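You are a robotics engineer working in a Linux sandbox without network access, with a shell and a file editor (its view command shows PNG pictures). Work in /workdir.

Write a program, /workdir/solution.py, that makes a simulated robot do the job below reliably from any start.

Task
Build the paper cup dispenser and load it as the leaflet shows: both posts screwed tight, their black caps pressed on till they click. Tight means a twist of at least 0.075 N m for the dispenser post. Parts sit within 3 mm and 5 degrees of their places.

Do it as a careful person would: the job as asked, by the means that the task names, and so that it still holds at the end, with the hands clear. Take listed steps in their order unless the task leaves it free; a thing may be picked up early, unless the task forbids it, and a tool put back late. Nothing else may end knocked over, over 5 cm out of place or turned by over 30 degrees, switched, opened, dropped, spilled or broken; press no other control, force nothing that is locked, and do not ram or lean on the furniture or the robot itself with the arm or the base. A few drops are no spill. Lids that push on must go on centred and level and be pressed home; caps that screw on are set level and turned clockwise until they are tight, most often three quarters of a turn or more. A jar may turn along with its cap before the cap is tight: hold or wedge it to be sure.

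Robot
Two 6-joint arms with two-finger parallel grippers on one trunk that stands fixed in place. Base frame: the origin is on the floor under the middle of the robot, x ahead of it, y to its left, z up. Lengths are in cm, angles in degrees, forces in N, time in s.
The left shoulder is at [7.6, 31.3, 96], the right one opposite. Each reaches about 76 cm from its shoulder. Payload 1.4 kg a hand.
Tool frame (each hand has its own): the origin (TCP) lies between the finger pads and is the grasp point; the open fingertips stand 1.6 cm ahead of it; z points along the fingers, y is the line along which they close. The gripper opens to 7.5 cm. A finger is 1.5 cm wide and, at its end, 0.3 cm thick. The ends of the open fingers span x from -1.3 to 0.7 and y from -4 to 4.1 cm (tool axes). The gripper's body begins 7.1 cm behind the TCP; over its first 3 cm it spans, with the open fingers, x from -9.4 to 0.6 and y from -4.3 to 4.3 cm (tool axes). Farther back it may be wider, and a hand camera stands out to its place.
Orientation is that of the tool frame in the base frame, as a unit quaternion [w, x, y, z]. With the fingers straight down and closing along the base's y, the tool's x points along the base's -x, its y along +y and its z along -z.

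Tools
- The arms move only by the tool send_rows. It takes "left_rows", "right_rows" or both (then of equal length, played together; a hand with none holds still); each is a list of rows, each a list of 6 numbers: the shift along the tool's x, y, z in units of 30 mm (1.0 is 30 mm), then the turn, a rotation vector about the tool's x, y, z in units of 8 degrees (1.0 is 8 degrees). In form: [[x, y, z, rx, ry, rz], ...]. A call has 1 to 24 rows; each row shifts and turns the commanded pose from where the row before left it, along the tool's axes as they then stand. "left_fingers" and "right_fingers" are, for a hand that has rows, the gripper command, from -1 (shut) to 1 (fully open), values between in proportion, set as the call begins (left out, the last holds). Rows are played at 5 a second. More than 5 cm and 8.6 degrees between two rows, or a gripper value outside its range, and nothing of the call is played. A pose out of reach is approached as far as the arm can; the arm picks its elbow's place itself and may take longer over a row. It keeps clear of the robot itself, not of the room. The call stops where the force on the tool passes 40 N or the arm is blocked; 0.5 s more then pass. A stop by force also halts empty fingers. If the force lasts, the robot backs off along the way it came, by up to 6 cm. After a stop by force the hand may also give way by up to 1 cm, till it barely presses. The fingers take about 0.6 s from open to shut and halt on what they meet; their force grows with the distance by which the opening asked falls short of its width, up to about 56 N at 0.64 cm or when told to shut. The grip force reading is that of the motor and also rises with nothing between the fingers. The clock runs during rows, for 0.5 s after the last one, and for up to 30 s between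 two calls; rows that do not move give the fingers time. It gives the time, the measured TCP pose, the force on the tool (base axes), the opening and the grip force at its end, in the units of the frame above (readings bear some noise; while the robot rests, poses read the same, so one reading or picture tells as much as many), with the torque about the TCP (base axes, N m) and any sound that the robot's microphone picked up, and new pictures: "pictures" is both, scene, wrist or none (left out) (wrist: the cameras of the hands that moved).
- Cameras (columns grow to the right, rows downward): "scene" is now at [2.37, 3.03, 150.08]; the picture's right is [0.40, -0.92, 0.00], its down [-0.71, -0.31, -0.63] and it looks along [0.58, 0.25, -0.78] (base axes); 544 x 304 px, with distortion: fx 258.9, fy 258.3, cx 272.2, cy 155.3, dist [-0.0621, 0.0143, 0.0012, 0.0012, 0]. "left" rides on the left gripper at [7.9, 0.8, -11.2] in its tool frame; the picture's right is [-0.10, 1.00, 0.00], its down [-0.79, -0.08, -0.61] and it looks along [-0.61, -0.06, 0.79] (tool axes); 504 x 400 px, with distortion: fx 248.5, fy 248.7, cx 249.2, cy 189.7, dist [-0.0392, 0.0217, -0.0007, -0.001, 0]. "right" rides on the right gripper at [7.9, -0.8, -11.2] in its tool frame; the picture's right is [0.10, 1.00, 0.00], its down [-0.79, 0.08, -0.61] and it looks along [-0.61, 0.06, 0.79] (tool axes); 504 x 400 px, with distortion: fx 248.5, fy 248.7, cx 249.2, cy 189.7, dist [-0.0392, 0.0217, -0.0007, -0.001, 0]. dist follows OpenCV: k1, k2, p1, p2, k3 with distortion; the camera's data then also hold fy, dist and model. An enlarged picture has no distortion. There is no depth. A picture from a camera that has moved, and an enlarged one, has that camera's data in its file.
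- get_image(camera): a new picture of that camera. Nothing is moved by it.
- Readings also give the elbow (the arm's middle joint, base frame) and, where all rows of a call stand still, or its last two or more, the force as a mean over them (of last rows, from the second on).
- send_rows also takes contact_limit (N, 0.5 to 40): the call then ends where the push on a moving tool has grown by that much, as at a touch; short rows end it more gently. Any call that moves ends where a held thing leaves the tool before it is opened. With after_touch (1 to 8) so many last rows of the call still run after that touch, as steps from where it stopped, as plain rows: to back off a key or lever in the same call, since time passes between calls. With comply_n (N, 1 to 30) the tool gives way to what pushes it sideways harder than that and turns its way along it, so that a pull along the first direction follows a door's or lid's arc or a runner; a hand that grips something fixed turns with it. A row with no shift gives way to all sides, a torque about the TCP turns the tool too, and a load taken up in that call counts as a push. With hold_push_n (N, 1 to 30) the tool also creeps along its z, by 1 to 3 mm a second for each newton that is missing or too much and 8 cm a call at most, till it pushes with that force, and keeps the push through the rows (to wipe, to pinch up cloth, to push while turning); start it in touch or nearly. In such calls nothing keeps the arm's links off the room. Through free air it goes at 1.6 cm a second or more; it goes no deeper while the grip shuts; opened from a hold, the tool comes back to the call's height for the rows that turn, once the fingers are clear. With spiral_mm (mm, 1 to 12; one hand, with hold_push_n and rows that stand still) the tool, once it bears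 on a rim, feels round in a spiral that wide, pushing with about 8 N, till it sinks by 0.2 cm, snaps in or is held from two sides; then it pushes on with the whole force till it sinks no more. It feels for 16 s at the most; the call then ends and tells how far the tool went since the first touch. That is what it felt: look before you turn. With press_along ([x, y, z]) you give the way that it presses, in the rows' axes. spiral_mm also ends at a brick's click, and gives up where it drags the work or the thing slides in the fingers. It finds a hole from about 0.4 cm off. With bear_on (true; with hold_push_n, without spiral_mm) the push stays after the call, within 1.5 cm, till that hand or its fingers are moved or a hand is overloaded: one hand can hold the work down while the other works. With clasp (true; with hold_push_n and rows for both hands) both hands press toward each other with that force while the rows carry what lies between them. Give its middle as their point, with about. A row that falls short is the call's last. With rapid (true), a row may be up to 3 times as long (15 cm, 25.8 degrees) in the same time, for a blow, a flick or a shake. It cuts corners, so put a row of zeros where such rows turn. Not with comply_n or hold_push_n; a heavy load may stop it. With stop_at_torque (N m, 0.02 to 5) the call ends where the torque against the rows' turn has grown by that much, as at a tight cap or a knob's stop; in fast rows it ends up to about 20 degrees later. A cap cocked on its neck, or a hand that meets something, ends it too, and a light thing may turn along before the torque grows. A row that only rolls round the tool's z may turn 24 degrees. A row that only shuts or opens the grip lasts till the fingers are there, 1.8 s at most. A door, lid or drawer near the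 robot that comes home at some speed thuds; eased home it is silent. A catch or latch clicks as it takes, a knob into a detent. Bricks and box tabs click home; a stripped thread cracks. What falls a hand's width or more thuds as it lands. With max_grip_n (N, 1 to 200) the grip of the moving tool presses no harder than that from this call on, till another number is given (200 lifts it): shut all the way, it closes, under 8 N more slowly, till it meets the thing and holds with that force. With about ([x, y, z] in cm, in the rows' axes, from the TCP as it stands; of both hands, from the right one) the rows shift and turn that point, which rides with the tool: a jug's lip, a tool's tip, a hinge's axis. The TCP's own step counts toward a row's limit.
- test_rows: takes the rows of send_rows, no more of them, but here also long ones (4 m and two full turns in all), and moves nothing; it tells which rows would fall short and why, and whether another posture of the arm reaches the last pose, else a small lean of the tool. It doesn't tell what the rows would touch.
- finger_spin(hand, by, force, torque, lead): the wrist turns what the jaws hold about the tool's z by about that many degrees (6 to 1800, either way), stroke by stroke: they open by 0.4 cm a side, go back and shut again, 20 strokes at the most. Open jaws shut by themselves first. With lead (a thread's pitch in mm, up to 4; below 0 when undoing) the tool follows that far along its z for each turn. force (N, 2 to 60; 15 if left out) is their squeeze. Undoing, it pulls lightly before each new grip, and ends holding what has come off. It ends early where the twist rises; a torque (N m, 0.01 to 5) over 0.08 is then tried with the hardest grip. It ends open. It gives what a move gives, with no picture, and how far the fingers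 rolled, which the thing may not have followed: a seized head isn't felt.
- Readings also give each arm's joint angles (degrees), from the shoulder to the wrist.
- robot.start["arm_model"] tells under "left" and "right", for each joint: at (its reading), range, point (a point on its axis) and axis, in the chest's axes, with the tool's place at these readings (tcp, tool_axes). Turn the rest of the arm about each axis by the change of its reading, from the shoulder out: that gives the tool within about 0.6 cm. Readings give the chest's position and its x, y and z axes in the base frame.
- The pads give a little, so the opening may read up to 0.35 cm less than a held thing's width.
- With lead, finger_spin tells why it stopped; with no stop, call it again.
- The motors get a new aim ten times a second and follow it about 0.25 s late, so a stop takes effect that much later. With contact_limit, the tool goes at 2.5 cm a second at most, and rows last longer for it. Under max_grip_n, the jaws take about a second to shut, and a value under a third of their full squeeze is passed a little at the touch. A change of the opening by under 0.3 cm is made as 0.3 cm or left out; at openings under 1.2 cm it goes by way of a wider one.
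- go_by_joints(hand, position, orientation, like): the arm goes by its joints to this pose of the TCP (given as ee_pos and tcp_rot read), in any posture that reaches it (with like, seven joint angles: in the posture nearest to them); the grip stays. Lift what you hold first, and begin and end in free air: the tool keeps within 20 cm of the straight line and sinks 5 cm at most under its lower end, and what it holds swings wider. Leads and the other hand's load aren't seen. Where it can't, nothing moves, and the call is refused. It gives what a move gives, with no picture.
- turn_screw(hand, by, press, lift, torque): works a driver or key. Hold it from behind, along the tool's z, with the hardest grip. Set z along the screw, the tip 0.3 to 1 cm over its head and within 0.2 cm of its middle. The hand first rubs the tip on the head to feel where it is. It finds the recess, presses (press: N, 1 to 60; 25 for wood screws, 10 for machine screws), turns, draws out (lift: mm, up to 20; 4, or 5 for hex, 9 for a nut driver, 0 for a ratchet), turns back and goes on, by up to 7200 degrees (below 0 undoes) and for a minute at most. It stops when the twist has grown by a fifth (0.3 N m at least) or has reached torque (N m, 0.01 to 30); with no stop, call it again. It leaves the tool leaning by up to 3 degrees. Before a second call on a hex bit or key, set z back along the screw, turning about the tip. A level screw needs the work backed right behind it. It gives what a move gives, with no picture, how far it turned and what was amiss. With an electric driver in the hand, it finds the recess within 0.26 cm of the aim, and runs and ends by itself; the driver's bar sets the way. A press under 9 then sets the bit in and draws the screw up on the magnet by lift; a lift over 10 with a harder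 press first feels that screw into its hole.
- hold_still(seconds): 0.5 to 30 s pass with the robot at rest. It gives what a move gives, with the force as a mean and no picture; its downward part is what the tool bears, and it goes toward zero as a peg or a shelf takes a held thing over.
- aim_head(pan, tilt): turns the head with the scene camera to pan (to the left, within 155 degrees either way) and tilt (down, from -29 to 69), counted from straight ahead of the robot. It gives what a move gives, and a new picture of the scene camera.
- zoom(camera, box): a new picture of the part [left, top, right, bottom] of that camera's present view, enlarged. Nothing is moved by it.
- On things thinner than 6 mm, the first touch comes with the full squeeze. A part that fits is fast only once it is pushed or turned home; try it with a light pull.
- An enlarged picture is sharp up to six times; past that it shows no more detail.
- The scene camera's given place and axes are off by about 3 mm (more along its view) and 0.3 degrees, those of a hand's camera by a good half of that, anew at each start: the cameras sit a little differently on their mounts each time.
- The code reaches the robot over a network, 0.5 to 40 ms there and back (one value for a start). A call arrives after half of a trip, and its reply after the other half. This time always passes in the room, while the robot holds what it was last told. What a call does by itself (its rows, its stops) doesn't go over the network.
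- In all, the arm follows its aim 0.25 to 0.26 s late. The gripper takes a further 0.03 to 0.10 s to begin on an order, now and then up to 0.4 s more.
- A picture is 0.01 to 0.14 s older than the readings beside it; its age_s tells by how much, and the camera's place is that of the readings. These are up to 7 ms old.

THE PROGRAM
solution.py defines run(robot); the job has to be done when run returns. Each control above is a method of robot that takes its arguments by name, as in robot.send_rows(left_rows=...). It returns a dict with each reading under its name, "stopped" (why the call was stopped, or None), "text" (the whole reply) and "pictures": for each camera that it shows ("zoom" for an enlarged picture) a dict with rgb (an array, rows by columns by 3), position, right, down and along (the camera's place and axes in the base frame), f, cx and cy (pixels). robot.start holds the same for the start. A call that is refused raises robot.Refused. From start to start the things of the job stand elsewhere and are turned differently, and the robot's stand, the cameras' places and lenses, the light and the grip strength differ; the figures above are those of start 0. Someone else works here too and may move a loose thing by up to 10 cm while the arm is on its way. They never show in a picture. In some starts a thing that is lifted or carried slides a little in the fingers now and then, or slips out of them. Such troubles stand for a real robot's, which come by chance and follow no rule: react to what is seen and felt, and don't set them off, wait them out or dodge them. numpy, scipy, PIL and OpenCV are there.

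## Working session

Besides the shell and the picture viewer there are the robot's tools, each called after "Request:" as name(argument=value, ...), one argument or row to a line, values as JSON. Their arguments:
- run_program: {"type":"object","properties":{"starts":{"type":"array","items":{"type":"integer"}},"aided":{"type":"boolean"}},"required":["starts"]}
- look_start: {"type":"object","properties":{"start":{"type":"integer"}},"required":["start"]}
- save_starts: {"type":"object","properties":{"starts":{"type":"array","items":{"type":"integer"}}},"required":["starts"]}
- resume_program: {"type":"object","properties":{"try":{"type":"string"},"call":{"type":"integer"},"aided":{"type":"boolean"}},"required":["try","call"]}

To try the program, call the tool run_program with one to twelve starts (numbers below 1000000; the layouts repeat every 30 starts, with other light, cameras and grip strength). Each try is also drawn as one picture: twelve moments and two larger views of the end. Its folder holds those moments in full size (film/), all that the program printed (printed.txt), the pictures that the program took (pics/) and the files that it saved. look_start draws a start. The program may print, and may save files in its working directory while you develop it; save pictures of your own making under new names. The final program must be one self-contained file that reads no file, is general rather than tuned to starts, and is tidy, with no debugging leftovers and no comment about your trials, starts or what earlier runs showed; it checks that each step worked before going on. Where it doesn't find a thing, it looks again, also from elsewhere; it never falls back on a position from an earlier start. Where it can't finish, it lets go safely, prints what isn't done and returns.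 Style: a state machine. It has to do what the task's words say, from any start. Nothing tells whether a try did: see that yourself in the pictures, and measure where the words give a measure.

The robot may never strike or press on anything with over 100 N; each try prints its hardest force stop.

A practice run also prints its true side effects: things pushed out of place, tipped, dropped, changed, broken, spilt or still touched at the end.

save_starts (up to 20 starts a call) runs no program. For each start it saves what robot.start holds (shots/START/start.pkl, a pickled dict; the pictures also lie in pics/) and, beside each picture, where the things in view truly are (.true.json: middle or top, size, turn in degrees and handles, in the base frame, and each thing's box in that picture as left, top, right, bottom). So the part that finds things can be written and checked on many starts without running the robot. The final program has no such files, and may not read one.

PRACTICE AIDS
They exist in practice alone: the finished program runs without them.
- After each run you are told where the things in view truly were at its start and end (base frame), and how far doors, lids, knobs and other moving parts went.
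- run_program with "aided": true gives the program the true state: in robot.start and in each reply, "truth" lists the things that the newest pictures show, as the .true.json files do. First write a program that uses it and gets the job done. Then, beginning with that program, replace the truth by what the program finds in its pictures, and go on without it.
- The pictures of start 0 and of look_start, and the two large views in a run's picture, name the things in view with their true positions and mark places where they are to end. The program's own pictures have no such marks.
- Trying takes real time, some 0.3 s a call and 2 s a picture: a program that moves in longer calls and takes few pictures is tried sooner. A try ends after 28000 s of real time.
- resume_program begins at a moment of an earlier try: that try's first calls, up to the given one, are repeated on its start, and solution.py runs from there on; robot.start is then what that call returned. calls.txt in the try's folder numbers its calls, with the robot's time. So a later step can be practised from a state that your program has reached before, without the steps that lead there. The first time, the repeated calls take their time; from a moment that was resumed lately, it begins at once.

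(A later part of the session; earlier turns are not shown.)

```bash
cd /workdir && cat src/30_fit.py src/35_scan.py
```

```text
# ---------------------------------------------------------------- fitting shapes to pictures

# Brightness and two hues, which bear less noise.
CHANNELS = np.float32([[0.58, -1.8, -1.0], [0.58, 1.8, -1.0], [0.58, 0, 2.0]])
GREENNESS = np.linalg.inv(CHANNELS) @ np.float32([-0.75, 1, -0.25])
GLASS_GREENNESS = 8.5


class Picture:
    """An undistorted picture and the body of the camera that took it."""

    def __init__(self, data, camera, blockers=()):
        self.rgb, self.f, self.centre = data['rgb'], data['f'], vec(data['cx'], data['cy']) - 0.5
        self.camera, self.blockers = camera, list(blockers)
        self.size = vec(self.rgb.shape[1], self.rgb.shape[0])
        level = max(float(np.percentile(self.rgb[::4, ::4], 75)), 40.0)
        self.smooth = cv2.GaussianBlur(np.sqrt((self.rgb.astype(np.float32) + 6) / level) * 100 @ CHANNELS, (0, 0), 0.9)
        self.noise = 0.15 + float(np.median(norm(np.diff(self.smooth[::5], axis=1), axis=2)))

    def project(self, points):
        local = apply(inverse(self.camera.pose), points)
        return local[..., :2] / np.maximum(local[..., 2:], 0.5) * self.f + self.centre

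    def ray(self, pixels):
        flat = (np.asarray(pixels, float) - self.centre) / self.f
        return np.concatenate([flat, np.ones_like(flat[..., :1])], -1) @ self.camera.pose[:3, :3].T

    def inside(self, pixels, border=3):
        return ((pixels > border) & (pixels < self.size - 1 - border)).all(-1)

    def sample(self, image, pixels):
        pixels = pixels.astype(np.float32)
        return cv2.remap(image, pixels[..., 0], pixels[..., 1], cv2.INTER_LINEAR, borderMode=cv2.BORDER_REPLICATE)


class Outline:
    """The edge points of one body that one picture should show."""

    def __init__(self, picture, body, others=(), pitch=7.0, screened=True):
        self.picture, self.body = picture, body
        place, camera = body.pose, picture.camera.pose
        eye = camera[:3, 3]
        middle = apply(place, (body.shape[0].low + body.shape[0].high) / 2)
        spacing = np.clip(pitch * norm(middle - eye) / picture.f, 0.08, 1.5)
        curves = [c for solid in body.shape for c in solid.edges(apply(inverse(place), eye), spacing)]
        points = apply(place, np.vstack([c[0] for c in curves]))
        tangents = np.vstack([c[1] for c in curves]) @ place[:3, :3].T
        keep = np.flatnonzero(picture.inside(picture.project(points)) & ((points - eye) @ camera[:3, 2] > 2))
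        keep = keep[~body.hides(points[keep], eye, -0.03)]
        for other in others:
            if other is not body:
                keep = keep[~other.hides(points[keep], eye, -0.03)]
        for other in picture.blockers if screened else ():
            keep = keep[~other.hides(points[keep], eye, 0.25)]
        if isinstance(body.shape[0], Slab) and abs(unit(middle - eye) @ place[:3, 2]) < 0.3:
            patches = picture.project(points[keep]) // (0.75 * pitch) @ (1, 4096)
            keep = keep[np.unique(patches, return_index=True)[1]]  # seen edge on, edges that fall together count once
        self.points, tangents = points[keep], tangents[keep]
        self.pixels = picture.project(self.points)
        along = picture.project(self.points + 0.01 * tangents / norm(tangents, axis=1)[:, None]) - self.pixels
        self.along = along / np.maximum(norm(along, axis=1), 1e-9)[:, None]
        self.across = self.along[:, ::-1] * (1, -1)
        local = apply(inverse(camera), self.points)
        self.scale = picture.f / local[:, 2]
        pull = np.c_[self.across, -(self.across * local[:, :2]).sum(1) / local[:, 2]]
        self.pull = (pull * self.scale[:, None]) @ camera[:3, :3].T

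    def __len__(self):
        return len(self.points)

    def jacobian(self, body):
        """Pixels that each point moves across its edge for a step of the body, in the body's axes."""
        sign = int(self.body.rides_on(body)) - int(self.picture.camera.rides_on(body))
        place = body.pose
        moment = np.radians(np.cross(self.points - place[:3, 3], self.pull))
        return sign * np.c_[self.pull @ place[:3, :3], moment @ place[:3, :3]]

    def crossings(self, reach):
        """The pixels at whole steps across each point."""
        return self.pixels[:, None] + np.arange(-reach, reach + 1)[:, None] * self.across[:, None]

    def strips(self, reach, shifts):
        """The colours at those pixels, for each of some shifts along the edge."""
        pixels = self.crossings(reach)
        return np.array([self.picture.sample(self.picture.smooth, pixels + k * self.along[:, None]) for k in shifts])

    def contrast(self, reach):
        """Edge strength at whole pixel steps across each point."""
        strips = self.strips(reach + 1, (-2.5, 0, 2.5))
        mean = strips.mean(0)
        slope = norm(mean[:, 2:] - mean[:, :-2], axis=2) / 2
        return np.maximum(slope - norm(strips[2] - strips[0], axis=2)[:, 1:-1] / 8, 0) / self.picture.noise

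    def tinting(self, reach):
        """The same for glass, which draws the colours behind it toward its own green."""
        green = self.strips(reach + 5, (-5, -2.5, 0, 2.5, 5)).mean(0) @ GREENNESS - GLASS_GREENNESS
        fine, coarse = np.abs(ndimage.gaussian_filter1d(green, 1)), np.abs(ndimage.uniform_filter1d(green, 3))
        lasting = np.clip((coarse[:, 8:-2] - coarse[:, 2:-8]) / 0.8, 0, 1)
        return 7.5 * np.maximum(fine[:, 6:-4] - fine[:, 4:-6], 0) * lasting

    def candidates(self, reach, count):
        """Offsets and weights of the strongest edges across each point."""
        slope = self.tinting(reach) if self.body.shape[0].clear else self.contrast(reach)
        slope = slope * self.picture.inside(self.crossings(reach), 1)
        left, mid, right = slope[:, :-2], slope[:, 1:-1], slope[:, 2:]
        peaks = np.where((mid > left) & (mid >= right), mid, 0)
        best = np.argsort(-peaks, axis=1)[:, :count]
        left, mid, right, peaks = (np.take_along_axis(a, best, 1) for a in (left, mid, right, peaks))
        fine = np.clip(0.5 * (right - left) / np.maximum(2 * mid - left - right, 1e-6), -0.5, 0.5)
        peaks = np.maximum(peaks - 0.7, 0)
        return best + 1 - reach + fine, peaks / (peaks + 2.0)


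def coarse_search(jacobian, start, offsets, weights, reach):
    """Looks, by sampling, for the step that puts most points on edges."""
    rng = np.random.default_rng(0)
    thin = slice(None, None, 1 + len(jacobian) // 500)
    jacobian, offsets, weights = jacobian[thin], offsets[thin], weights[thin]
    _, effect, ways = np.linalg.svd(jacobian, full_matrices=False)
    ways = ways[:max(1, (effect > 0.6 * math.sqrt(len(jacobian))).sum())]
    jacobian, start = (jacobian @ ways.T).astype(np.float32), ways @ start
    steps = np.arange(-reach, reach + 1)
    rows = np.arange(len(jacobian)) * len(steps)
    seeds, spread, blur = -start[None], 1.15, max(reach / 9, 1.5)
    for count, kept in ((4000, 24), (2400, 12), (1500, 6), (1200, 1)):
        table = (weights[..., None] * np.exp(-0.5 * ((steps - offsets[..., None]) / blur) ** 2)).max(1)
        table = table - 0.5 * table.mean(1, keepdims=True)
        table[:, [0, -1]] = 0
        trials = seeds[np.arange(count) % len(seeds)] + spread * rng.standard_normal((count, len(start)))
        trials[:len(seeds)] = seeds
        moves = np.clip(np.rint(trials.astype(np.float32) @ jacobian.T).astype(int) + reach, 0, 2 * reach)
        score = table.ravel()[moves + rows].mean(1) - 0.002 * ((trials + start) ** 2).sum(1)
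        seeds = trials[np.argsort(-score)[:kept]]
        spread, blur = spread * 0.36, max(blur * 0.62, 1.2)
    return seeds[0] @ ways


class Fit:
    """Moves the loose bodies until the edges of the parts lie on the edges in the pictures.

    root is a square root of the covariance of the loose bodies' poses, each in its own axes.
    """

    def __init__(self, pictures, parts, loose, root, others=(), search=True):
        self.pictures, self.parts, self.others = pictures, parts, list(parts) + [o for o in others if o not in parts]
        self.loose, self.root = loose, root
        self.priors = [body.local.copy() for body in loose]
        self.state = np.zeros(root.shape[1])
        self.covariance = np.eye(len(self.state))
        self.outlines, self.support = [], np.zeros(0)
        for reach in ([None] if search else []) + [9, 5]:
            self.improve(reach)

    def improve(self, reach):
        outlines = [Outline(picture, part, self.others) for picture in self.pictures for part in self.parts]
        self.outlines = outlines = [o for o in outlines if len(o) > 3]
        if not outlines:
            return
        jacobian = np.vstack([np.hstack([o.jacobian(body) for body in self.loose]) for o in outlines]) @ self.root
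        search = reach is None
        if search:
            reach = int(np.clip(2.8 * np.percentile(norm(jacobian, axis=1), 85), 9, 110))
        found = [o.candidates(reach, 3 + reach // 9) for o in outlines]
        offsets, weights = np.vstack([f[0] for f in found]), np.vstack([f[1] for f in found])
        scale = np.concatenate([o.scale for o in outlines])
        step = coarse_search(jacobian, self.state, offsets, weights, reach) if search else 0 * self.state
        floor = 0.6 + 0.012 * scale
        for width in np.geomspace(max(reach / 22, 2.5) if reach > 5 else 1.2, 0.5, 9):
            spread = np.hypot(floor, width)
            miss = offsets - (jacobian @ step)[:, None]
            share = weights * np.exp(-0.5 * (miss / spread[:, None]) ** 2)
            self.support = share.max(1)
            share /= share.sum(1, keepdims=True) + 0.12
            trust = share.sum(1) / spread ** 2 * 0.4
            normal = (jacobian.T * trust) @ jacobian + np.eye(len(step))
            push = jacobian.T @ ((share * miss).sum(1) / spread ** 2 * 0.4) - self.state - step
            step = step + np.linalg.solve(normal, push)
        self.state, self.covariance = self.state + step, np.linalg.inv(normal)
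        for body, prior, change in zip(self.loose, self.priors, (self.root @ self.state).reshape(-1, 6)):
            body.local = prior @ twist(change)

    def match(self, body=None):
        """Mean support, from 0 to 1, that the pictures give to a part's edges, and how many points show."""
        if not self.outlines:
            return 0.0, 0
        mine = np.concatenate([np.full(len(o), body in (None, o.body)) for o in self.outlines])
        return (float(self.support[mine].mean()) if mine.any() else 0.0), int(mine.sum())

    def undo(self):
        for body, prior in zip(self.loose, self.priors):
            body.local = prior


class Belief:
    """A Kalman filter over the poses of all bodies: hands, cameras and parts."""
    JITTER = vec(0.008, 0.008, 0.008, 0.03, 0.03, 0.03)

    def __init__(self):
        self.slots, self.covariance = {}, np.zeros((0, 0))

    def reset(self, body, spread):
        """Forgets what was known of a body. spread is a covariance or a list of standard deviations."""
        if body not in self.slots:
            self.slots[body] = slice(len(self.covariance), len(self.covariance) + len(spread))
            self.covariance = np.pad(self.covariance, (0, len(spread)))
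        self.scale(body, np.zeros(len(spread)))
        self.loosen(body, spread)

    def scale(self, body, factors):
        self.covariance[self.slots[body]] *= factors[:, None]
        self.covariance[:, self.slots[body]] *= factors

    def loosen(self, body, spread):
        slot = self.slots[body]
        self.covariance[slot, slot] += np.diag(np.square(spread)) if np.ndim(spread) == 1 else spread

    def mapping(self, bodies):
        out = np.zeros((len(bodies), 6, len(self.covariance)))
        for rows, body in zip(out, bodies):
            rows[:, self.slots[body]] = body.basis()
        return out.reshape(6 * len(bodies), -1)

    def fit(self, pictures, parts, others=(), search=True):
        """Fits parts to pictures. The result counts only once it is accepted."""
        seen = list(parts) + [picture.camera for picture in pictures]
        loose = [body for body in self.slots if any(s.rides_on(body) for s in seen)]
        mapping = self.mapping(loose)
        jitter = np.diag(np.tile(self.JITTER, len(loose)) ** 2)
        variances, ways = np.linalg.eigh(mapping @ self.covariance @ mapping.T + jitter)
        fit = Fit(pictures, parts, loose, ways * np.sqrt(variances), others, search)
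        fit.gain = self.covariance @ mapping.T @ ways / np.sqrt(variances)
        return fit

    def accept(self, fit):
        fit.undo()
        change = fit.gain @ fit.state
        self.covariance = self.covariance - fit.gain @ (np.eye(len(fit.state)) - fit.covariance) @ fit.gain.T
        for body, slot in self.slots.items():
            body.correct(change[slot])
# ---------------------------------------------------------------- finding things

Sighting = collections.namedtuple('Sighting', 'score part')
BENCH = (vec(14, -62), vec(94, 62))  # the corners of the area in which things are sought
REACH = 75  # from a shoulder, along the table
DIRECTIONS = 8
COARSE = 6  # pixels to a cell of a mask
SURE, DOUBTFUL = 0.3, 0.16  # scores of sightings


def area_grid(area, step):
    return np.stack(np.meshgrid(*[np.arange(a, b, step) for a, b in zip(*area)], [TABLE]), -1).reshape(-1, 3)


def floor_under(points, things):
    """The height of the table, or of a board or the foot, under each of some points."""
    out = np.full(len(points), TABLE)
    for thing in things:
        if thing.kind in (BOARD, FOOT):
            slab, local = thing.shape[0], apply(inverse(thing.pose), points)
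            out[grid_distance(slab.grid, slab.origin, local[:, 0], local[:, 1]) < 0] = TABLE + slab.top
    return out


def spread_of(part, axes, point, spreads):
    """A square root of the covariance of a part's pose, from spreads along some axes and about them through a point."""
    shifts = np.vstack([part.pose[:3, :3].T @ axes, np.zeros((3, 3))])
    ways = np.c_[shifts, screws(part.pose, np.tile(point, (3, 1)), axes.T)] * spreads
    ways[5] *= not part.kind.round
    return ways


def rest_spread(part, shift=None):
    """The spread of a thing that has just been sighted at rest."""
    kind = part.kind
    shift, lift = shift or 0.2 + kind.size / 70, 0.3 if kind.grasps else 0.02
    tilt = 6 if kind.round else 2 if kind.grasps or kind is LEAFLET else 0.1
    return spread_of(part, np.eye(3), part.middle, (shift, shift, lift, tilt, tilt, 3 + 30 / kind.size))


def likeness(tones, colours):
    """How well, from 0 to 1, some tones suit one of some colours."""
    misses = [(((tones - np.float32(mean)) / np.float32(spread)) ** 2).sum(-1) for mean, spread in colours]
    return 1 / (1 + 0.25 * np.min(misses, 0)) ** 2


class Scan:
    """The colours and the edges of one picture, made ready for a search."""

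    def __init__(self, picture, known):
        self.picture, self.known, self.masks = picture, known, {}
        logs = np.log(cv2.GaussianBlur(picture.rgb.astype(np.float32), (0, 0), 1.2) + 4)
        self.tones = np.stack([logs.mean(2), logs[..., 1] - logs[..., 0], logs[..., 2] - logs[..., 1]], -1)
        spots = area_grid((vec(28, -45), vec(70, 45)), 1.5)
        spots = spots[self.shows(spots, self.covered(picture.blockers))]
        on_board = floor_under(spots, [thing for thing in known if thing.kind is BOARD]) > TABLE
        self.tones -= np.median(self.values(self.tones, spots) - np.outer(on_board, GREEN[0]), 0) if len(spots) else 0
        self.scale = picture.f / (np.median(norm(spots - picture.camera.position, axis=1)) if len(spots) else 50)

    def slopes(self):
        """Edge strength, from 0 to 255, in each of some directions."""
        scale = 0.125 / self.picture.noise
        dx, dy = (cv2.Sobel(self.picture.smooth, -1, *order, scale=scale) for order in ((1, 0), (0, 1)))
        ways = [(math.cos(a), math.sin(a)) for a in np.arange(DIRECTIONS) * np.pi / DIRECTIONS]
        slopes = (np.maximum(norm(c * dx + s * dy, axis=2) - norm(c * dy - s * dx, axis=2) - 0.5, 0) for c, s in ways)
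        return np.array([np.uint8(255 * slope / (slope + 1.5) + 0.5) for slope in slopes])

    def covered(self, bodies):
        """A coarse mask of the pixels that some bodies fill."""
        picture, eye = self.picture, self.picture.camera.position
        pixels = np.stack(np.meshgrid(*[np.arange(COARSE / 2, side + COARSE / 2, COARSE) for side in picture.size]), -1)
        for body in bodies:
            if body not in self.masks:
                far = eye + 150 * picture.ray(pixels.reshape(-1, 2))
                self.masks[body] = body.hides(far, eye, 0.1).reshape(pixels.shape[:2])
        return sum((self.masks[body] for body in bodies), np.zeros(pixels.shape[:2], np.uint8)) > 0

    def shows(self, points, mask):
        pixels = self.picture.project(points)
        out = self.picture.inside(pixels)
        columns, rows = (pixels[out] // COARSE).astype(int).T
        out[out] = ~mask[rows, columns]
        return out

    def places(self, points):
        pixels = np.clip(self.picture.project(points) + 0.5, 0, self.picture.size - 1).astype(int)
        columns, rows = np.moveaxis(pixels, -1, 0)
        return rows, columns

    def values(self, image, points):
        return image[self.places(points)]

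    def prepare(self, kind):
        """Gets ready for one kind. The hands, the known parts and the rims of boards and foot are masked."""
        self.mask = self.covered(self.picture.blockers + [thing for thing in self.known if thing.kind.grasps])
        self.free = cv2.resize(np.uint8(~self.mask), None, fx=COARSE, fy=COARSE, interpolation=cv2.INTER_NEAREST)
        for thing in self.known:
            if thing.kind in (BOARD, FOOT):
                for pixel in Outline(self.picture, thing, pitch=2, screened=False).pixels:
                    cv2.circle(self.free, np.rint(pixel).astype(int).tolist(), 3, 0, -1)
        self.blur = int(0.5 * kind.step * self.scale) * 2 + 3
        self.colours = likeness(self.tones, kind.colours)
        slopes = self.slopes * self.free[:self.tones.shape[0], :self.tones.shape[1]]
        self.edges = np.array([cv2.dilate(layer, np.ones((self.blur, self.blur))) for layer in slopes])
        self.hints = cv2.blur(self.colours * cv2.blur(self.edges.max(0), (2 * self.blur,) * 2) / 255, (self.blur,) * 2)
        self.clutter = cv2.blur(self.edges.mean(0, np.float32), (5 * self.blur,) * 2)

    def colour(self, part):
        """How well a part's colour suits it and stands out from what is around it, and the share of it that shows."""
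        core = apply(part.pose, part.kind.core)
        shown = self.shows(core, self.mask)
        if not shown.any():
            return 0, 0
        corners, ways = self.picture.project(apply(part.pose, part.shape[0].corners)), circle(0, 0, 1, count=20)
        margin = 0.6 * self.picture.f / norm(part.middle - self.picture.camera.position)
        around = corners[(corners @ ways.T).argmax(0)] + ways * margin
        inside, spread = self.values(self.tones, core[shown]), np.multiply(part.kind.colours[0][1], 0.4)
        blends = likeness(self.picture.sample(self.tones, around[None]), [(np.median(inside, 0), spread)]).mean()
        return likeness(inside, part.kind.colours).mean() * max(1 - 1.3 * blends, 0.03), shown.mean()

    def edginess(self, part, shifts):
        """The strength of the edges along a part's outline, for each of some shifts of it and each point that shows."""
        outline = Outline(self.picture, part, pitch=max(part.kind.size * self.scale / 18, 3), screened=False)
        angles = np.arctan2(outline.across[:, 1], outline.across[:, 0])
        ways = np.rint(angles * DIRECTIONS / np.pi).astype(int) % DIRECTIONS
        shown = self.shows(outline.points, self.mask) if len(shifts) == 1 else slice(None)
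        places = self.places(outline.points[shown] + shifts[:, None])
        return (self.edges[(ways[shown], *places)] - 0.6 * self.clutter[places]) / 255

    def guesses(self, kind, spots):
        """Parts, resting on some of the spots, that suit both colours and edges, the best first."""
        spots, out = spots[self.picture.inside(self.picture.project(spots))], []
        reach = int(0.5 * kind.size * self.scale) | 1
        hints = cv2.dilate(self.hints, np.ones((reach, reach)))
        for rest in kind.rests:
            likely = spots[self.values(hints, spots + apply(rest, (0, 0, kind.height / 2))) > 0.2]
            blocks = np.floor(likely[:, :2] / max(kind.size, 10)) @ (1, 100)
            for block, yaw in itertools.product(np.unique(blocks), kind.yaws(rest, 3 * kind.step)):
                near = likely[blocks == block]
                part, shifts = Part(kind, pose(near.mean(0), turn_z(yaw)) @ rest), near - near.mean(0)
                colour = self.values(self.colours, apply(part.pose, kind.core[:20]) + shifts[:, None]).mean(1)
                shifts, colour = shifts[colour > 0.3], colour[colour > 0.3]
                if len(shifts):
                    edges = self.edginess(part, shifts)
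                    scores = edges.sum(1) / (edges.shape[1] + 4) * np.sqrt(colour)
                    out += [(scores[k], Part(kind, shifted(part.pose, shifts[k]))) for k in np.argsort(-scores)[:3]]
        return [part for _, part in sorted(out, key=lambda guess: -guess[0])]

    def front_edge(self, before):
        """The x of the table's front edge: the first long line across the picture, from some x toward the robot."""
        xs, ys = np.arange(before, BENCH[0][0], -0.1), np.linspace(-35, 35, 140)
        slanted = xs[:, None, None] + np.linspace(-0.06, 0.06, 41)[:, None] * ys
        lines = np.stack(np.broadcast_arrays(slanted, ys, TABLE), -1)
        strength = self.values(self.slopes[DIRECTIONS // 2], lines).mean(2).max(1) / 255
        return xs[np.argmax(strength > 0.35)] if strength.max() > 0.35 else xs[-1]


class Search:
    """Looks for things at rest in some pictures that were taken at one moment, the first by the scene camera."""

    def __init__(self, pictures, known, front=BENCH[0][0], phantoms=()):
        self.pictures, self.known, self.front, self.phantoms = pictures, known, front, phantoms
        self.scans = [Scan(picture, known) for picture in pictures]

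    def is_free(self, part):
        """Whether a part is on the table, before the leaflet and inside no known thing."""
        core, eye = apply(part.pose, part.kind.core), self.pictures[0].camera.position
        clashes = [thing.hides(core, eye, -0.05) if thing.kind is LEAFLET else thing.distance(core) < 0.1
                   for thing in self.known if thing.kind is not BOARD]
        return part.middle[0] > self.front and all(clash.mean() < 0.25 for clash in clashes)

    def colour(self, part):
        """How well the colours suit a part. One that shows in a single picture of several counts less."""
        values, shares = np.transpose([scan.colour(part) for scan in self.scans])
        shown = min(shares.sum() / (0.5 * len(shares)), 1)
        return np.prod(values ** (shares / shares.sum())) * shown if shown else 0.0

    def promise(self, part):
        """A quick score of a guess, by all pictures."""
        colour = self.colour(part)
        if colour < 0.08 or not self.is_free(part):
            return 0.0
        edges = np.hstack([scan.edginess(part, np.zeros((1, 3))) for scan in self.scans])
        return edges.sum() / (edges.size + 4) * math.sqrt(colour)

    def judge(self, part):
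        """Fits a part to the pictures and gives a score for the result."""
        fit = Fit(self.pictures, [part], [part], rest_spread(part), self.known)
        scans = dict(zip(self.pictures, self.scans))
        free = np.concatenate([[]] + [scans[o.picture].values(scans[o.picture].free, o.points) for o in fit.outlines])
        support = fit.support @ free / (len(free) + 3) if len(free) else 0
        return support * math.sqrt(self.colour(part)) * self.is_free(part) * (1 - lean(part.pose) / 1500)

    def prepare(self, kind):
        for scan in self.scans:
            scan.prepare(kind)

    def find(self, kind):
        """The best sighting of a kind that is none of the known things."""
        spots = area_grid((vec(self.front, BENCH[0][1]), BENCH[1]), kind.step)
        if kind.grasps:
            spots = spots[cdist(spots[:, :2], [base[:2] for base in ARM_BASE.values()]).min(1) < REACH]
        spots[:, 2] = floor_under(spots, self.known)
        self.prepare(kind)
        sightings = [Sighting(0, None)]
        for scan in self.scans:
            guesses = distinct(scan.guesses(kind, spots)[:1500], 150, 0.08, 10)
            for part in distinct(sorted(guesses, key=self.promise, reverse=True), 8, 0.2, 25):
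                sightings.append(Sighting(self.judge(part) * (0.5 if is_among(part, self.phantoms) else 1), part))
            best = max(sightings, key=lambda sighting: sighting.score)
            if best.score > SURE:
                break
        return best


def is_among(part, others):
    return any(other.kind is part.kind and norm(other.middle - part.middle) < 1.5 for other in others)


def distinct(parts, count, share, angle):
    """The first so many parts that differ from those before them by a share of their size or by some angle."""
    out, middles, axes = [], np.zeros((0, 3)), np.zeros((0, 3))
    for part in parts:
        axis = part.pose[:3, 2 if part.kind.round else 0]
        near = norm(middles - part.middle, axis=1) < 0.3 + share * part.kind.size
        alike = near & (axes @ axis > math.cos(math.radians(angle)))
        if not (alike & (np.abs(middles[:, 2] - part.middle[2]) < 0.5)).any():
            out.append(part)
            middles, axes = np.vstack([middles, part.middle]), np.vstack([axes, axis])
        if len(out) == count:
            break
    return out
```

```bash
cd /workdir && cat src/40_kinematics.py src/45_arm.py
```

```text
# ---------------------------------------------------------------- arm kinematics
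# Joints, alike for both arms: swivel, shoulder, elbow, wrist pitch, wrist yaw, roll.
# All functions take single values or stacks of them.

ARM_BASE = {'left': vec(6, 30, 96), 'right': vec(6, -30, 96)}
SHOULDER_OUT, UPPER_ARM, FOREARM, WRIST_LINK, WRIST_TO_TCP = 2.0, 26.4, vec(24.5, 0, 6), 7.4, vec(-4.4, 0, -16.63)
PLAY = 0.2
JOINT_LOW, JOINT_HIGH = vec(-100, -45, 30, -88, -88, -118), vec(100, 118, 162, 88, 88, 118)


def about(axis, angle):
    c, s = np.cos(np.radians(angle)), np.sin(np.radians(angle))
    i, j = (axis + 1) % 3, (axis + 2) % 3
    out = np.zeros(np.shape(angle) + (3, 3))
    out[..., axis, axis], out[..., i, i], out[..., j, j], out[..., i, j], out[..., j, i] = 1, c, c, -s, s
    return out


def linkage(side, q):
    """The tool's pose, and a point and the direction of each joint's axis."""
    swivel = about(2, q[..., 0])
    pitch = swivel @ about(1, q[..., 1] + q[..., 2] + q[..., 3] - 180)
    rolled = pitch @ about(0, q[..., 4]) @ about(2, q[..., 5])
    shoulder = ARM_BASE[side] + SHOULDER_OUT * swivel[..., 0]
    elbow = shoulder + UPPER_ARM * (swivel @ about(1, q[..., 1]))[..., 2]
    wrist = elbow + swivel @ about(1, q[..., 1] + q[..., 2] - 90) @ FOREARM
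    cross = wrist - WRIST_LINK * pitch[..., 2]
    tool = np.zeros(q.shape[:-1] + (4, 4))
    tool[..., :3, :3], tool[..., :3, 3], tool[..., 3, 3] = rolled @ FINGERS_DOWN, cross + rolled @ WRIST_TO_TCP, 1
    points = np.stack([0 * cross + ARM_BASE[side], shoulder, elbow, wrist, cross, cross], -2)
    axes = np.stack([swivel[..., 2]] + 3 * [swivel[..., 1]] + [pitch[..., 0], rolled[..., 2]], -2)
    return tool, points, axes


def forward(side, q):
    return linkage(side, q)[0]


def joints_for(side, tool):
    """Joint angles for a tool pose. Out of reach, the elbow's angle is far under its limit."""
    rolled = tool[..., :3, :3] @ FINGERS_DOWN
    cross = tool[..., :3, 3] - rolled @ WRIST_TO_TCP - ARM_BASE[side]
    swivel = np.degrees(np.arctan2(cross[..., 1], cross[..., 0]))
    local = about(2, -swivel) @ rolled
    yaw = -np.degrees(np.arcsin(np.clip(local[..., 1, 2], -1, 1)))
    pitch = np.arctan2(local[..., 0, 2], local[..., 2, 2])
    roll = np.degrees(np.arctan2(local[..., 1, 0], local[..., 1, 1]))
    out = np.hypot(cross[..., 0], cross[..., 1]) - SHOULDER_OUT + WRIST_LINK * np.sin(pitch)
    up = cross[..., 2] + WRIST_LINK * np.cos(pitch)
    length = norm(FOREARM)
    cosine = (out ** 2 + up ** 2 - UPPER_ARM ** 2 - length ** 2) / (2 * UPPER_ARM * length)
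    bend = np.arccos(np.clip(cosine, -1, 1))
    shoulder = np.degrees(np.arctan2(out, up) - np.arctan2(length * np.sin(bend), UPPER_ARM + length * np.cos(bend)))
    elbow = np.degrees(bend + math.atan2(FOREARM[2], FOREARM[0]))
    wrist = np.degrees(pitch) + 180 - shoulder - elbow
    return np.stack([swivel, shoulder, elbow - 100 * np.maximum(cosine - 1, 0), wrist, yaw, roll], -1)


def joint_room(q):
    """Degrees from the nearest joint limit."""
    return np.minimum(q - JOINT_LOW, JOINT_HIGH - q).min(-1)


def screws(tool, points, axes):
    """Steps of the tool, in its own axes, for a degree of turn about each of some lines."""
    shifts = np.radians(np.cross(axes, tool[..., None, :3, 3] - points))
    return np.concatenate([shifts @ tool[..., :3, :3], axes @ tool[..., :3, :3]], -1).swapaxes(-1, -2)


BORNE = np.array([(1, 1, 1), (0, 1, 1), (0, 0, 1), (0, 0, 1)])  # which of elbow, wrist and hand the inner joints bear
PALM = [box((-9.4, 0.7), (-4.3, 4.3), (-10.1, -6.5)), box((-7.6, -1.2), (-3.2, 3.2), (-20, -10))]


class Hand(Body):
    """A hand, which truly is some way from where the motors say.

    Its terms in the filter are joint offsets, sag under gravity, shifts of base and tool, the joints'
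    play, and a remainder that holds only near the present posture.
    """
    LOCAL = vec(0.09, 0.09, 0.09, 0.2, 0.2, 0.2)
    SPREAD = np.r_[0.5, 1.0, 1.0, 2.0, 2.0, 1.2, 0.15, 0.15, 1.2, 1.2, 0.3, 0.3, 0.3, 0.5, 0.5, 0.5,
                   0.1, 0.1, 0.1, 0.3, 0.3, 0.3, 0.08, 0.05, 0.05, 0.05, 0.08, 0.08, LOCAL]

    def __init__(self, side, belief):
        super().__init__(side + ' hand', pose(), PALM)
        self.side, self.belief, self.terms = side, belief, np.zeros(len(self.SPREAD))
        self.q, self.play = None, np.zeros(6)
        self.terms[22] = -0.17
        belief.reset(self, self.SPREAD)

    def basis(self, q=None, play=None):
        tool, points, axes = linkage(self.side, self.q if q is None else q)
        joints = screws(tool, points, axes)
        masses = np.stack([points[..., 2, :], points[..., 3, :], tool[..., :3, :] @ (-4.4, 0, -12, 1)], -2)
        levers = BORNE @ masses - BORNE.sum(1)[:, None] * points[..., 1:5, :]
        sag = joints[..., 1:5] * 0.09 * np.cross(axes[..., 1:5, :], levers)[..., None, :, 2]
        shifts = np.eye(6, 3) @ tool[..., :3, :3].swapaxes(-1, -2)
        tilts = screws(tool, points[..., :1, :], np.eye(3))
        slack = joints * (self.play if play is None else play)[..., None, :]
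        same = np.broadcast_to(np.eye(6), joints.shape)
        return np.concatenate([joints, sag, shifts, tilts, same, slack, same], -1)

    def correct(self, change):
        self.terms = self.terms + change
        self.local = forward(self.side, self.q) @ twist(self.basis() @ self.terms)

    def follow(self, q):
        """Takes in new joint readings. The local remainder fades as the joints move."""
        if self.q is not None and np.abs(q - self.q).max() > 0.12:
            self.play = np.clip(self.play + (q - self.q) / PLAY, -1, 1)
            kept = math.exp(-norm(q - self.q) / 40)
            factors = np.r_[np.ones(len(self.terms) - 6), np.full(6, kept)]
            self.terms = self.terms * factors
            self.belief.scale(self, factors)
            self.belief.loosen(self, (factors < 1) * self.SPREAD * math.sqrt(max(1 - kept ** 2, 0.06)))
        self.q = q
        self.correct(0)

    def joints(self, target):
        """The joint readings at which the hand truly has this pose."""
        q, play = joints_for(self.side, target), self.play
        for _ in range(2):
            q = joints_for(self.side, target @ np.linalg.inv(twist(self.basis(q, play) @ self.terms)))
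            play = np.clip(self.play + (q - self.q) / PLAY, -1, 1)
        return q
# ---------------------------------------------------------------- the arms

FULL_OPENING = 7.5
ARM_GAP = 3.0  # the robot refuses to bring its arms closer
JOINT_SIGN = {'left': vec(-1, 1, 1, 1, 1, 1), 'right': vec(1, 1, 1, 1, -1, -1)}
FRICTION = vec(0.19, 0.62, 0.35, 0.2, 0.3, 0.3)  # degrees by which a moving joint trails its aim
SCATTER = vec(0.035, 0.14, 0.25, 0.09, 0.11, 0.13)
REVERSAL = vec(1.1, 1.7, 1.3, 0.8, 1.1, 1.3)  # how many times its friction a joint takes up when it turns back
STIFFNESS = np.radians(vec(80, 75, 75, 10, 10, 10))  # N m for a degree
CLOSE = vec(0.04, 0.04, 0.25, 0.9, 0.9, 0.9)  # slack in place and in turn, along and about the base's axes
LEVER = np.radians(vec(42, 45, 35, 24, 17, 10))  # how far a degree of each joint moves the hand
CAMERA_MOUNT = {side: pose((7.9, 0.8 * sign, -11.27), turn_y(-37.6) @ turn_x(3.45 * sign) @ turn_z(90 + 4.45 * sign))
                for side, sign in (('left', 1), ('right', -1))}


# Sections of a finger, as z, least x and thickness.
FINGER = np.array([(1.6, 0, 0.17), (-1.2, -2.8, 0.66), (-4.5, -8.3, 2.0), (-6.3, -9, 2.6), (-7.3, -9, 2.3)])


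def finger_shape(sign):
    sections = [[(x, sign * y, z) for x in (back, 0.7) for y in (0, thickness)] for z, back, thickness in FINGER]
    return [Hull(sections[0] + sections[1]), Hull(sum(sections[1:], []))]


def finger_balls():
    balls = []
    for z in (1.6, 1.1, 0.6, 0, -0.6, -1.2, -1.9, -2.7, -3.6, -4.5, -5.4, -6.3):
        back, thickness = (np.interp(-z, -FINGER[:, 0], FINGER[:, k]) for k in (1, 2))
        count = 2 + int((0.7 - back) / (0.7 if z > -2 else 1.0))
        balls += [(x, y, z, 0) for x in np.linspace(back, 0.7, count) for y in (0, thickness)]
    return np.array(balls)


def hand_balls(sign):
    """Spheres, with some margin, round the palm, the gripper's motor, the camera and its bar."""
    palm = [(x, y, -7.2, 0.85) for x in np.linspace(-8.9, 0.2, 9) for y in np.linspace(-3.8, 3.8, 8)]
    rim = [(x, y, z, r) for x, y, z, r in np.add(palm, (0, 0, -1.1, 0)) if abs(y) > 3.7 or abs(x + 4.35) > 4.5]
    motor = [(-4.4, 0, z, 3.4) for z in np.arange(-10.5, -21, -2)]
    bar = [(x, sign * 0.06 * (x + 4.4), -12.3, 0.85) for x in np.arange(-1, 8, 0.9)]
    return np.array(palm + rim + motor + bar + [(8.9, sign * y, -12.1, 1.8) for y in (0.2, 1.4)])


def limb_balls(side, q):
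    """Spheres round the wrist, the motor that stands out from it, and the forearm."""
    _, points, axes = linkage(side, q)
    elbow, wrist, cross = points[:, 2], points[:, 3], points[:, 4]
    balls = [(cross + out * axes[:, 4] + share * (wrist - cross), radius)
             for out, share, radius in ((5.2, 0, 3.5), (8, 0, 3.7), (8, 0.35, 3.7), (4.5, 0.55, 4), (0, 0.5, 4.5))]
    balls += [(wrist + share * (elbow - wrist), 5.5) for share in np.linspace(0, 1, 6)]
    return np.stack([np.c_[middle, np.full(len(q), radius)] for middle, radius in balls], 1)


FINGER_BALLS = finger_balls()


class Arm:
    """One arm. Poses given to it and read from it are true ones, as far as they are known."""

    def __init__(self, link, side):
        self.link, self.side = link, side
        self.hand = Hand(side, link.belief)
        self.camera = Body(side + ' camera', CAMERA_MOUNT[side].copy(), parent=self.hand)
        link.belief.reset(self.camera, (0.15, 0.15, 0.2, 0.2, 0.2, 0.2))
        self.fingers = [Body('finger', pose(), finger_shape(sign), self.hand) for sign in (-1, 1)]
        self.hand_balls = hand_balls(JOINT_SIGN[side][4])
        self.body = Body(side + ' arm', pose())
        self.aim, self.lead, self.bias = None, np.zeros(6), np.zeros(6)
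        self.held, self.as_taken = None, None  # the part in hand, and how it sat in the fingers at first
        self.fell_short = False

    @property
    def pose(self):
        return self.hand.local

    @property
    def q(self):
        return self.hand.q

    def take_readings(self, reply):
        self.opening = reply[self.side + '_gripper_width']
        q = (vec(*reply[self.side + '_joint angles'])[[0, 1, 3, 4, 5, 6]] - (0, 0, 0, 0, 90, 0)) * JOINT_SIGN[self.side]
        tool, points, axes = linkage(self.side, q)
        shifts = tool[:3, :3] @ screws(tool, points, axes)[:3]
        miss = reply[self.side + '_ee_pos'] - tool[:3, 3]
        self.hand.follow(q + shifts.T @ np.linalg.solve(shifts @ shifts.T + 0.01 * np.eye(3), miss))
        if self.aim is None:
            self.forget_aim()
        for finger, sign in zip(self.fingers, (-1, 1)):
            finger.local = pose((0, sign * self.opening / 2, 0))
        self.body.shape, self.space = self.shape_at(self.pose)[:-1], self.space_at(self.pose)

    def shape_at(self, tool, margin=0.0):
        """The rough shapes of the arm, the hand and the fingers with the hand at some pose."""
        balls = self.balls(joints_for(self.side, tool[None]), self.opening)[0]
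        radii, balls = balls[:, 3], np.maximum(balls, (-np.inf,) * 3 + (0.9,)) + (0, 0, 0, margin)
        return [Balls(balls[radii > 1]), Balls(balls[(radii > 0) & (radii <= 1)][::3]), Balls(balls[radii == 0][::3])]

    def space_at(self, tool):
        """The space that the other arm has to keep out of while this hand is at some pose."""
        return Body(self.body.name, pose(), self.shape_at(tool, ARM_GAP))

    def balls(self, q, opening, load=None):
        """Spheres round the arm and its load at each of some postures."""
        finger = FINGER_BALLS + (0, opening / 2, 0, 0)
        local = [finger, finger * (1, -1, 1, 1), self.hand_balls]
        if load is not None:
            local.append(np.c_[load, np.full(len(load), 0.1)])
        local, tool = np.vstack(local), forward(self.side, q)
        middles = local[:, :3] @ tool[:, :3, :3].transpose(0, 2, 1) + tool[:, None, :3, 3]
        radii = np.broadcast_to(local[:, 3:], middles.shape[:2] + (1,))
        return np.concatenate([np.concatenate([middles, radii], -1), limb_balls(self.side, q)], 1)

    def command(self, aims, opening=None, wait=0, **options):
        """Sends the motors' aim through a list of joint angles, after some rows of waiting for the fingers."""
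        rows, last = [], forward(self.side, self.aim)
        for goal in forward(self.side, np.array(aims)):
            count = math.ceil(max(np.divide(gap(last, goal), (4.9, 8.4)).max(), 1e-6))
            for target in [blend(last, goal, (k + 1) / count) for k in range(count)]:
                rows.append((untwist(inverse(last) @ target) / (3, 3, 3, 8, 8, 8)).round(6).tolist())
                last = target
        self.aim = aims[-1]
        rows = [[0, 0, 0, 0, 0, 0.02 * (-1) ** k] for k in range(wait)] + rows
        if opening is not None:
            options[self.side + '_fingers'] = float(np.clip(2 * opening / FULL_OPENING - 1, -1, 1))
        for first in range(0, len(rows), 24):
            reply = self.link.call('send_rows', **{self.side + '_rows': rows[first:first + 24]}, **options)
            self.fell_short = any('out of reach' in key for key in reply)
            if reply['stopped']:
                self.forget_aim()
                break
            if self.fell_short:
                self.aim = self.q + self.bias + self.lead
                break
        return reply

    def forget_aim(self):
        self.aim, self.lead = self.q, np.zeros(6)

    def run(self, path, free=True, **options):
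        """Moves through a list of joint angles, leading each joint by its friction."""
        before, aims = self.q, []
        for q in path:
            moving = np.abs(q - before) > 0.03
            self.lead = np.where(moving, np.sign(q - before) * FRICTION, self.lead)
            aims.append(q + self.bias + self.lead)
            before = q
        reply = self.command(aims, **options)
        if free and not reply['stopped'] and not self.fell_short:
            miss = path[-1] - self.q
            self.bias = self.bias + miss - 0.4 * np.clip(miss, -0.6, 0.6)
            drift = self.bias - 0.75 * np.clip(self.bias, -0.8, 0.8)
            self.aim, self.bias = self.aim - drift, self.bias - drift
        return reply

    def line(self, target, step=3.5, turn_step=7.5, **options):
        """Moves the hand straight to a pose."""
        count = math.ceil(max(np.divide(gap(self.pose, target), (step, turn_step)).max(), 1e-6))
        return self.run([self.hand.joints(blend(self.pose, target, (k + 1) / count)) for k in range(count)], **options)

    def best_nudge(self, target, point, slack):
        """The joint steps that promise most, given that every joint that moves adds some scatter."""
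        _, points, axes = linkage(self.side, self.q)
        here = apply(self.pose, point)
        effect = np.c_[np.radians(np.cross(axes, here - points)), axes].T / slack[:, None]
        miss = np.r_[apply(target, point) - here, rotvec(target[:3, :3] @ self.pose[:3, :3].T)] / slack
        best, least = None, miss @ miss
        for chosen in itertools.product((False, True), repeat=6):
            if any(chosen):
                columns = effect[:, list(chosen)]
                steps = np.linalg.solve(columns.T @ columns + 0.3 * np.eye(sum(chosen)), columns.T @ miss)
                cost = norm(miss - columns @ steps) ** 2 + norm(columns * SCATTER[list(chosen)]) ** 2
                if cost < least:
                    best, least = np.zeros(6), cost
                    best[list(chosen)] = steps
        return best, norm(miss)

    def nudge(self, steps):
        moving = steps != 0
        reverse = moving & (np.sign(steps) != np.sign(self.lead))
        self.lead = np.where(moving, np.sign(steps) * FRICTION, self.lead)
        change = min(0.85, 2.5 / np.abs(steps).max()) * steps + reverse * self.lead * REVERSAL
        self.command([self.aim + change * share for share in (0.7, 1)])

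    def settle(self, target, point=(0, 0, 0), slack=CLOSE, tries=8):
        """Nudges the joints until a point of the hand is within some slack of where the target has it."""
        for _ in range(tries):
            steps, miss = self.best_nudge(target, point, slack)
            if steps is None or miss < 1:
                return True
            self.nudge(steps)
            if self.fell_short:
                break
            bias = np.clip(self.aim - self.q - self.lead, self.bias - 0.2, self.bias + 0.2)
            self.bias = np.where(steps != 0, bias, self.bias)
        return False

    def owed(self, point):
        """How far the aim lies under the hand, friction apart. It grows where the hand is held up."""
        here, aimed = forward(self.side, np.array([self.q, self.aim - self.bias - self.lead]))
        return (apply(here, point) - apply(aimed, point))[2]

    def feed(self, target, point, slack=None, push=0.8):
        """Sinks with a point over its target and tells whether it got there. With a slack, it steers on the way."""
        for _ in range(40):
            height, owed = -self.miss(target, point)[2], max(self.owed(point), 0)
            if height < 0.06 or owed > push:
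                break
            steps = None
            if slack is not None:
                steps, _ = self.best_nudge(raised(target, height - 0.25), point, slack * (1.5, 1.5, 0.3, 1, 1, 1))
            if steps is None:
                stride = min(0.8, height + 0.1, push + 0.4 - owed)
                path = [self.hand.joints(raised(target, height - owed - share * stride)) for share in (0.5, 1)]
                self.run(path, free=False)
            else:
                self.nudge(steps)
            if self.fell_short:
                break
        return height < 0.06

    def flex(self, force, point):
        """How far the aim has to lead the joints for a point of the hand to push with some force."""
        _, points, axes = linkage(self.side, self.q)
        return np.cross(axes, (apply(self.pose, point) - points) / 100) @ force / STIFFNESS

    def wiggle(self, point, force, twist_too=0.0):
        """Pushes a point of the hand sideways, round and round and ever harder, so that a part finds its hole."""
        share = np.linspace(0.15, 1, 22)
        upright = self.pose[2, :3]
        spin = np.r_[np.radians(np.cross(point, upright)), upright]
        turning = np.linalg.solve(screws(*linkage(self.side, self.q)), spin)
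        aims = [self.aim + s * (self.flex(force * heading(50 * k), point) + twist_too * math.sin(1.3 * k) * turning)
                for k, s in enumerate(share)]
        return self.command(aims + [self.aim])

    def press(self, point, force):
        """Pushes straight down with a point of the hand and eases off again."""
        lead = self.flex(-force * UP, point)
        return self.command([self.aim + share * lead for share in (0.2, 0.4, 0.6, 0.8, 0.95, 1, 0.99, 1, 0.6, 0.3, 0)])

    def follow(self, q, room):
        """Moves along a route, the more slowly the less room there is."""
        q = np.vstack([joints_for(self.side, self.pose), q])
        strides = norm(np.diff(q, axis=0) * LEVER, axis=1)
        left = np.cumsum(strides[::-1])[::-1]
        pace = np.minimum(np.clip(1 + 1.6 * ndimage.minimum_filter1d(room, 3), 1, 4.5), 1.2 + 0.6 * left)
        time = np.r_[0, np.cumsum(np.maximum(strides / pace, np.abs(np.diff(q, axis=0)).max(1) / 7.5))]
        moments = np.linspace(0, time[-1], math.ceil(time[-1] + 1e-6) + 1)[1:]
        tools = forward(self.side, np.stack([np.interp(moments, time, joint) for joint in q.T], 1))
        return self.run(self.hand.joints(tools))

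    def miss(self, target, point=(0, 0, 0)):
        return apply(target, point) - apply(self.pose, point)

    def open(self, width, **options):
        return self.command([self.aim], opening=width, **options)

    def grip(self, force):
        self.open(0, max_grip_n=force)

    @property
    def load(self):
        """Points on the part in hand, in the tool's axes."""
        return None if self.held is None else apply(self.held.local, self.held.kind.skin)


class Link:
    """The robot, with the newest readings handed on to the arms."""

    def __init__(self, robot):
        self.robot, self.belief, self.sounds = robot, Belief(), ''
        self.arms = {side: Arm(self, side) for side in ARM_BASE}
        self.hand_on(robot.start)
        self.lenses = {**robot.start['pictures'], **self.call('aim_head', pan=0, tilt=56)['pictures']}
        self.head = Body('scene camera', camera_pose(self.lenses['scene']))
        self.belief.reset(self.head, (0.3, 0.3, 0.45, 0.3, 0.3, 0.3))

    def call(self, name, **arguments):
        reply = getattr(self.robot, name)(**arguments)
        self.hand_on(reply)
        self.sounds += str(reply.get('heard', ''))
        return reply

    def hand_on(self, reply):
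        if 'left_ee_pos' in reply:
            for arm in self.arms.values():
                arm.take_readings(reply)

    def camera(self, name):
        return self.head if name == 'scene' else self.arms[name].camera

    def blockers(self, name):
        hands = [body for arm in self.arms.values() for body in [arm.hand] + arm.fingers]
        return hands + [arm.body for side, arm in self.arms.items() if side != name]

    def frame(self, name, points, border):
        """The middle and the size of the part of a camera's view that holds some points, and the whole view's size."""
        lens = self.lenses[name]
        full = vec(*lens['rgb'].shape[1::-1])
        if points is None:
            return full / 2, full, full
        local = apply(inverse(self.camera(name).pose), points)
        flat = local[:, :2] / np.maximum(local[:, 2:], 2)
        square = np.minimum((flat ** 2).sum(1, keepdims=True), 2)
        stretch = 1 + lens['dist'][0] * square + lens['dist'][1] * square ** 2
        pixels = flat * stretch * lens['f'] + (lens['cx'], lens['cy'])
        pixels = np.clip(pixels, 0, full)
        margin = border * lens['f'] / max(local[:, 2].mean(), 2)
        return (pixels.min(0) + pixels.max(0)) / 2, np.ptp(pixels, axis=0) + 2 * margin, full

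    def zoom(self, name, middle, size, full):
        middle = np.clip(middle, size / 2, full - size / 2)
        window = np.r_[middle - size / 2, middle + size / 2].tolist()
        return self.call('zoom', camera=name, box=window)['pictures']['zoom']

    def picture(self, name, points=None, border=1.0):
        """A picture from a camera: the whole view, or enlarged to some points and a border round them."""
        middle, span, full = self.frame(name, points, border)
        data = self.zoom(name, middle, full * np.clip((span / full).max(), 1 / 6, 1), full)
        return Picture(data, self.camera(name), self.blockers(name))

    def panorama(self, name, points, columns):
        """A sharp picture of some points, put together from enlarged ones."""
        middle, span, full = self.frame(name, points, 0)
        counts = vec(columns, math.ceil(columns * span[1] / span[0] - 0.1))
        pitch = span / counts
        places = itertools.product(*[np.arange(count) - (count - 1) / 2 for count in counts])
        tiles = [self.zoom(name, middle + place * pitch, np.minimum(pitch + 14, full), full) for place in places]
        return Picture(stitched(tiles), self.camera(name), self.blockers(name))


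def stitched(tiles):
    """One picture from some that share their camera's place and axes."""
    f = max(tile['f'] for tile in tiles)
    starts = [-vec(tile['cx'], tile['cy']) * f / tile['f'] for tile in tiles]
    ends = [start + vec(*tile['rgb'].shape[1::-1]) * f / tile['f'] for start, tile in zip(starts, tiles)]
    low = np.min(starts, 0)
    size, total = (np.max(ends, 0) - low).astype(int), 0
    for start, tile in zip(starts, tiles):
        scale = f / tile['f']
        fades = [np.minimum(np.bartlett(count) * count / 40, 1) for count in tile['rgb'].shape[:2]]
        weight = 1e-3 + np.outer(*fades) ** 2
        layers = np.dstack([tile['rgb'] * weight[..., None], weight]).astype(np.float32)
        matrix = np.c_[scale * np.eye(2), start - low + (scale - 1) / 2]
        total = total + cv2.warpAffine(layers, matrix, tuple(size), borderMode=cv2.BORDER_REPLICATE)
    return dict(rgb=np.rint(total[..., :3] / total[..., 3:]).astype(np.uint8), f=f, cx=-low[0], cy=-low[1])


def camera_pose(data):
    u, _, v = np.linalg.svd(np.stack([data['right'], data['down'], data['along']], 1))
    return pose(data['position'], u @ v)
```

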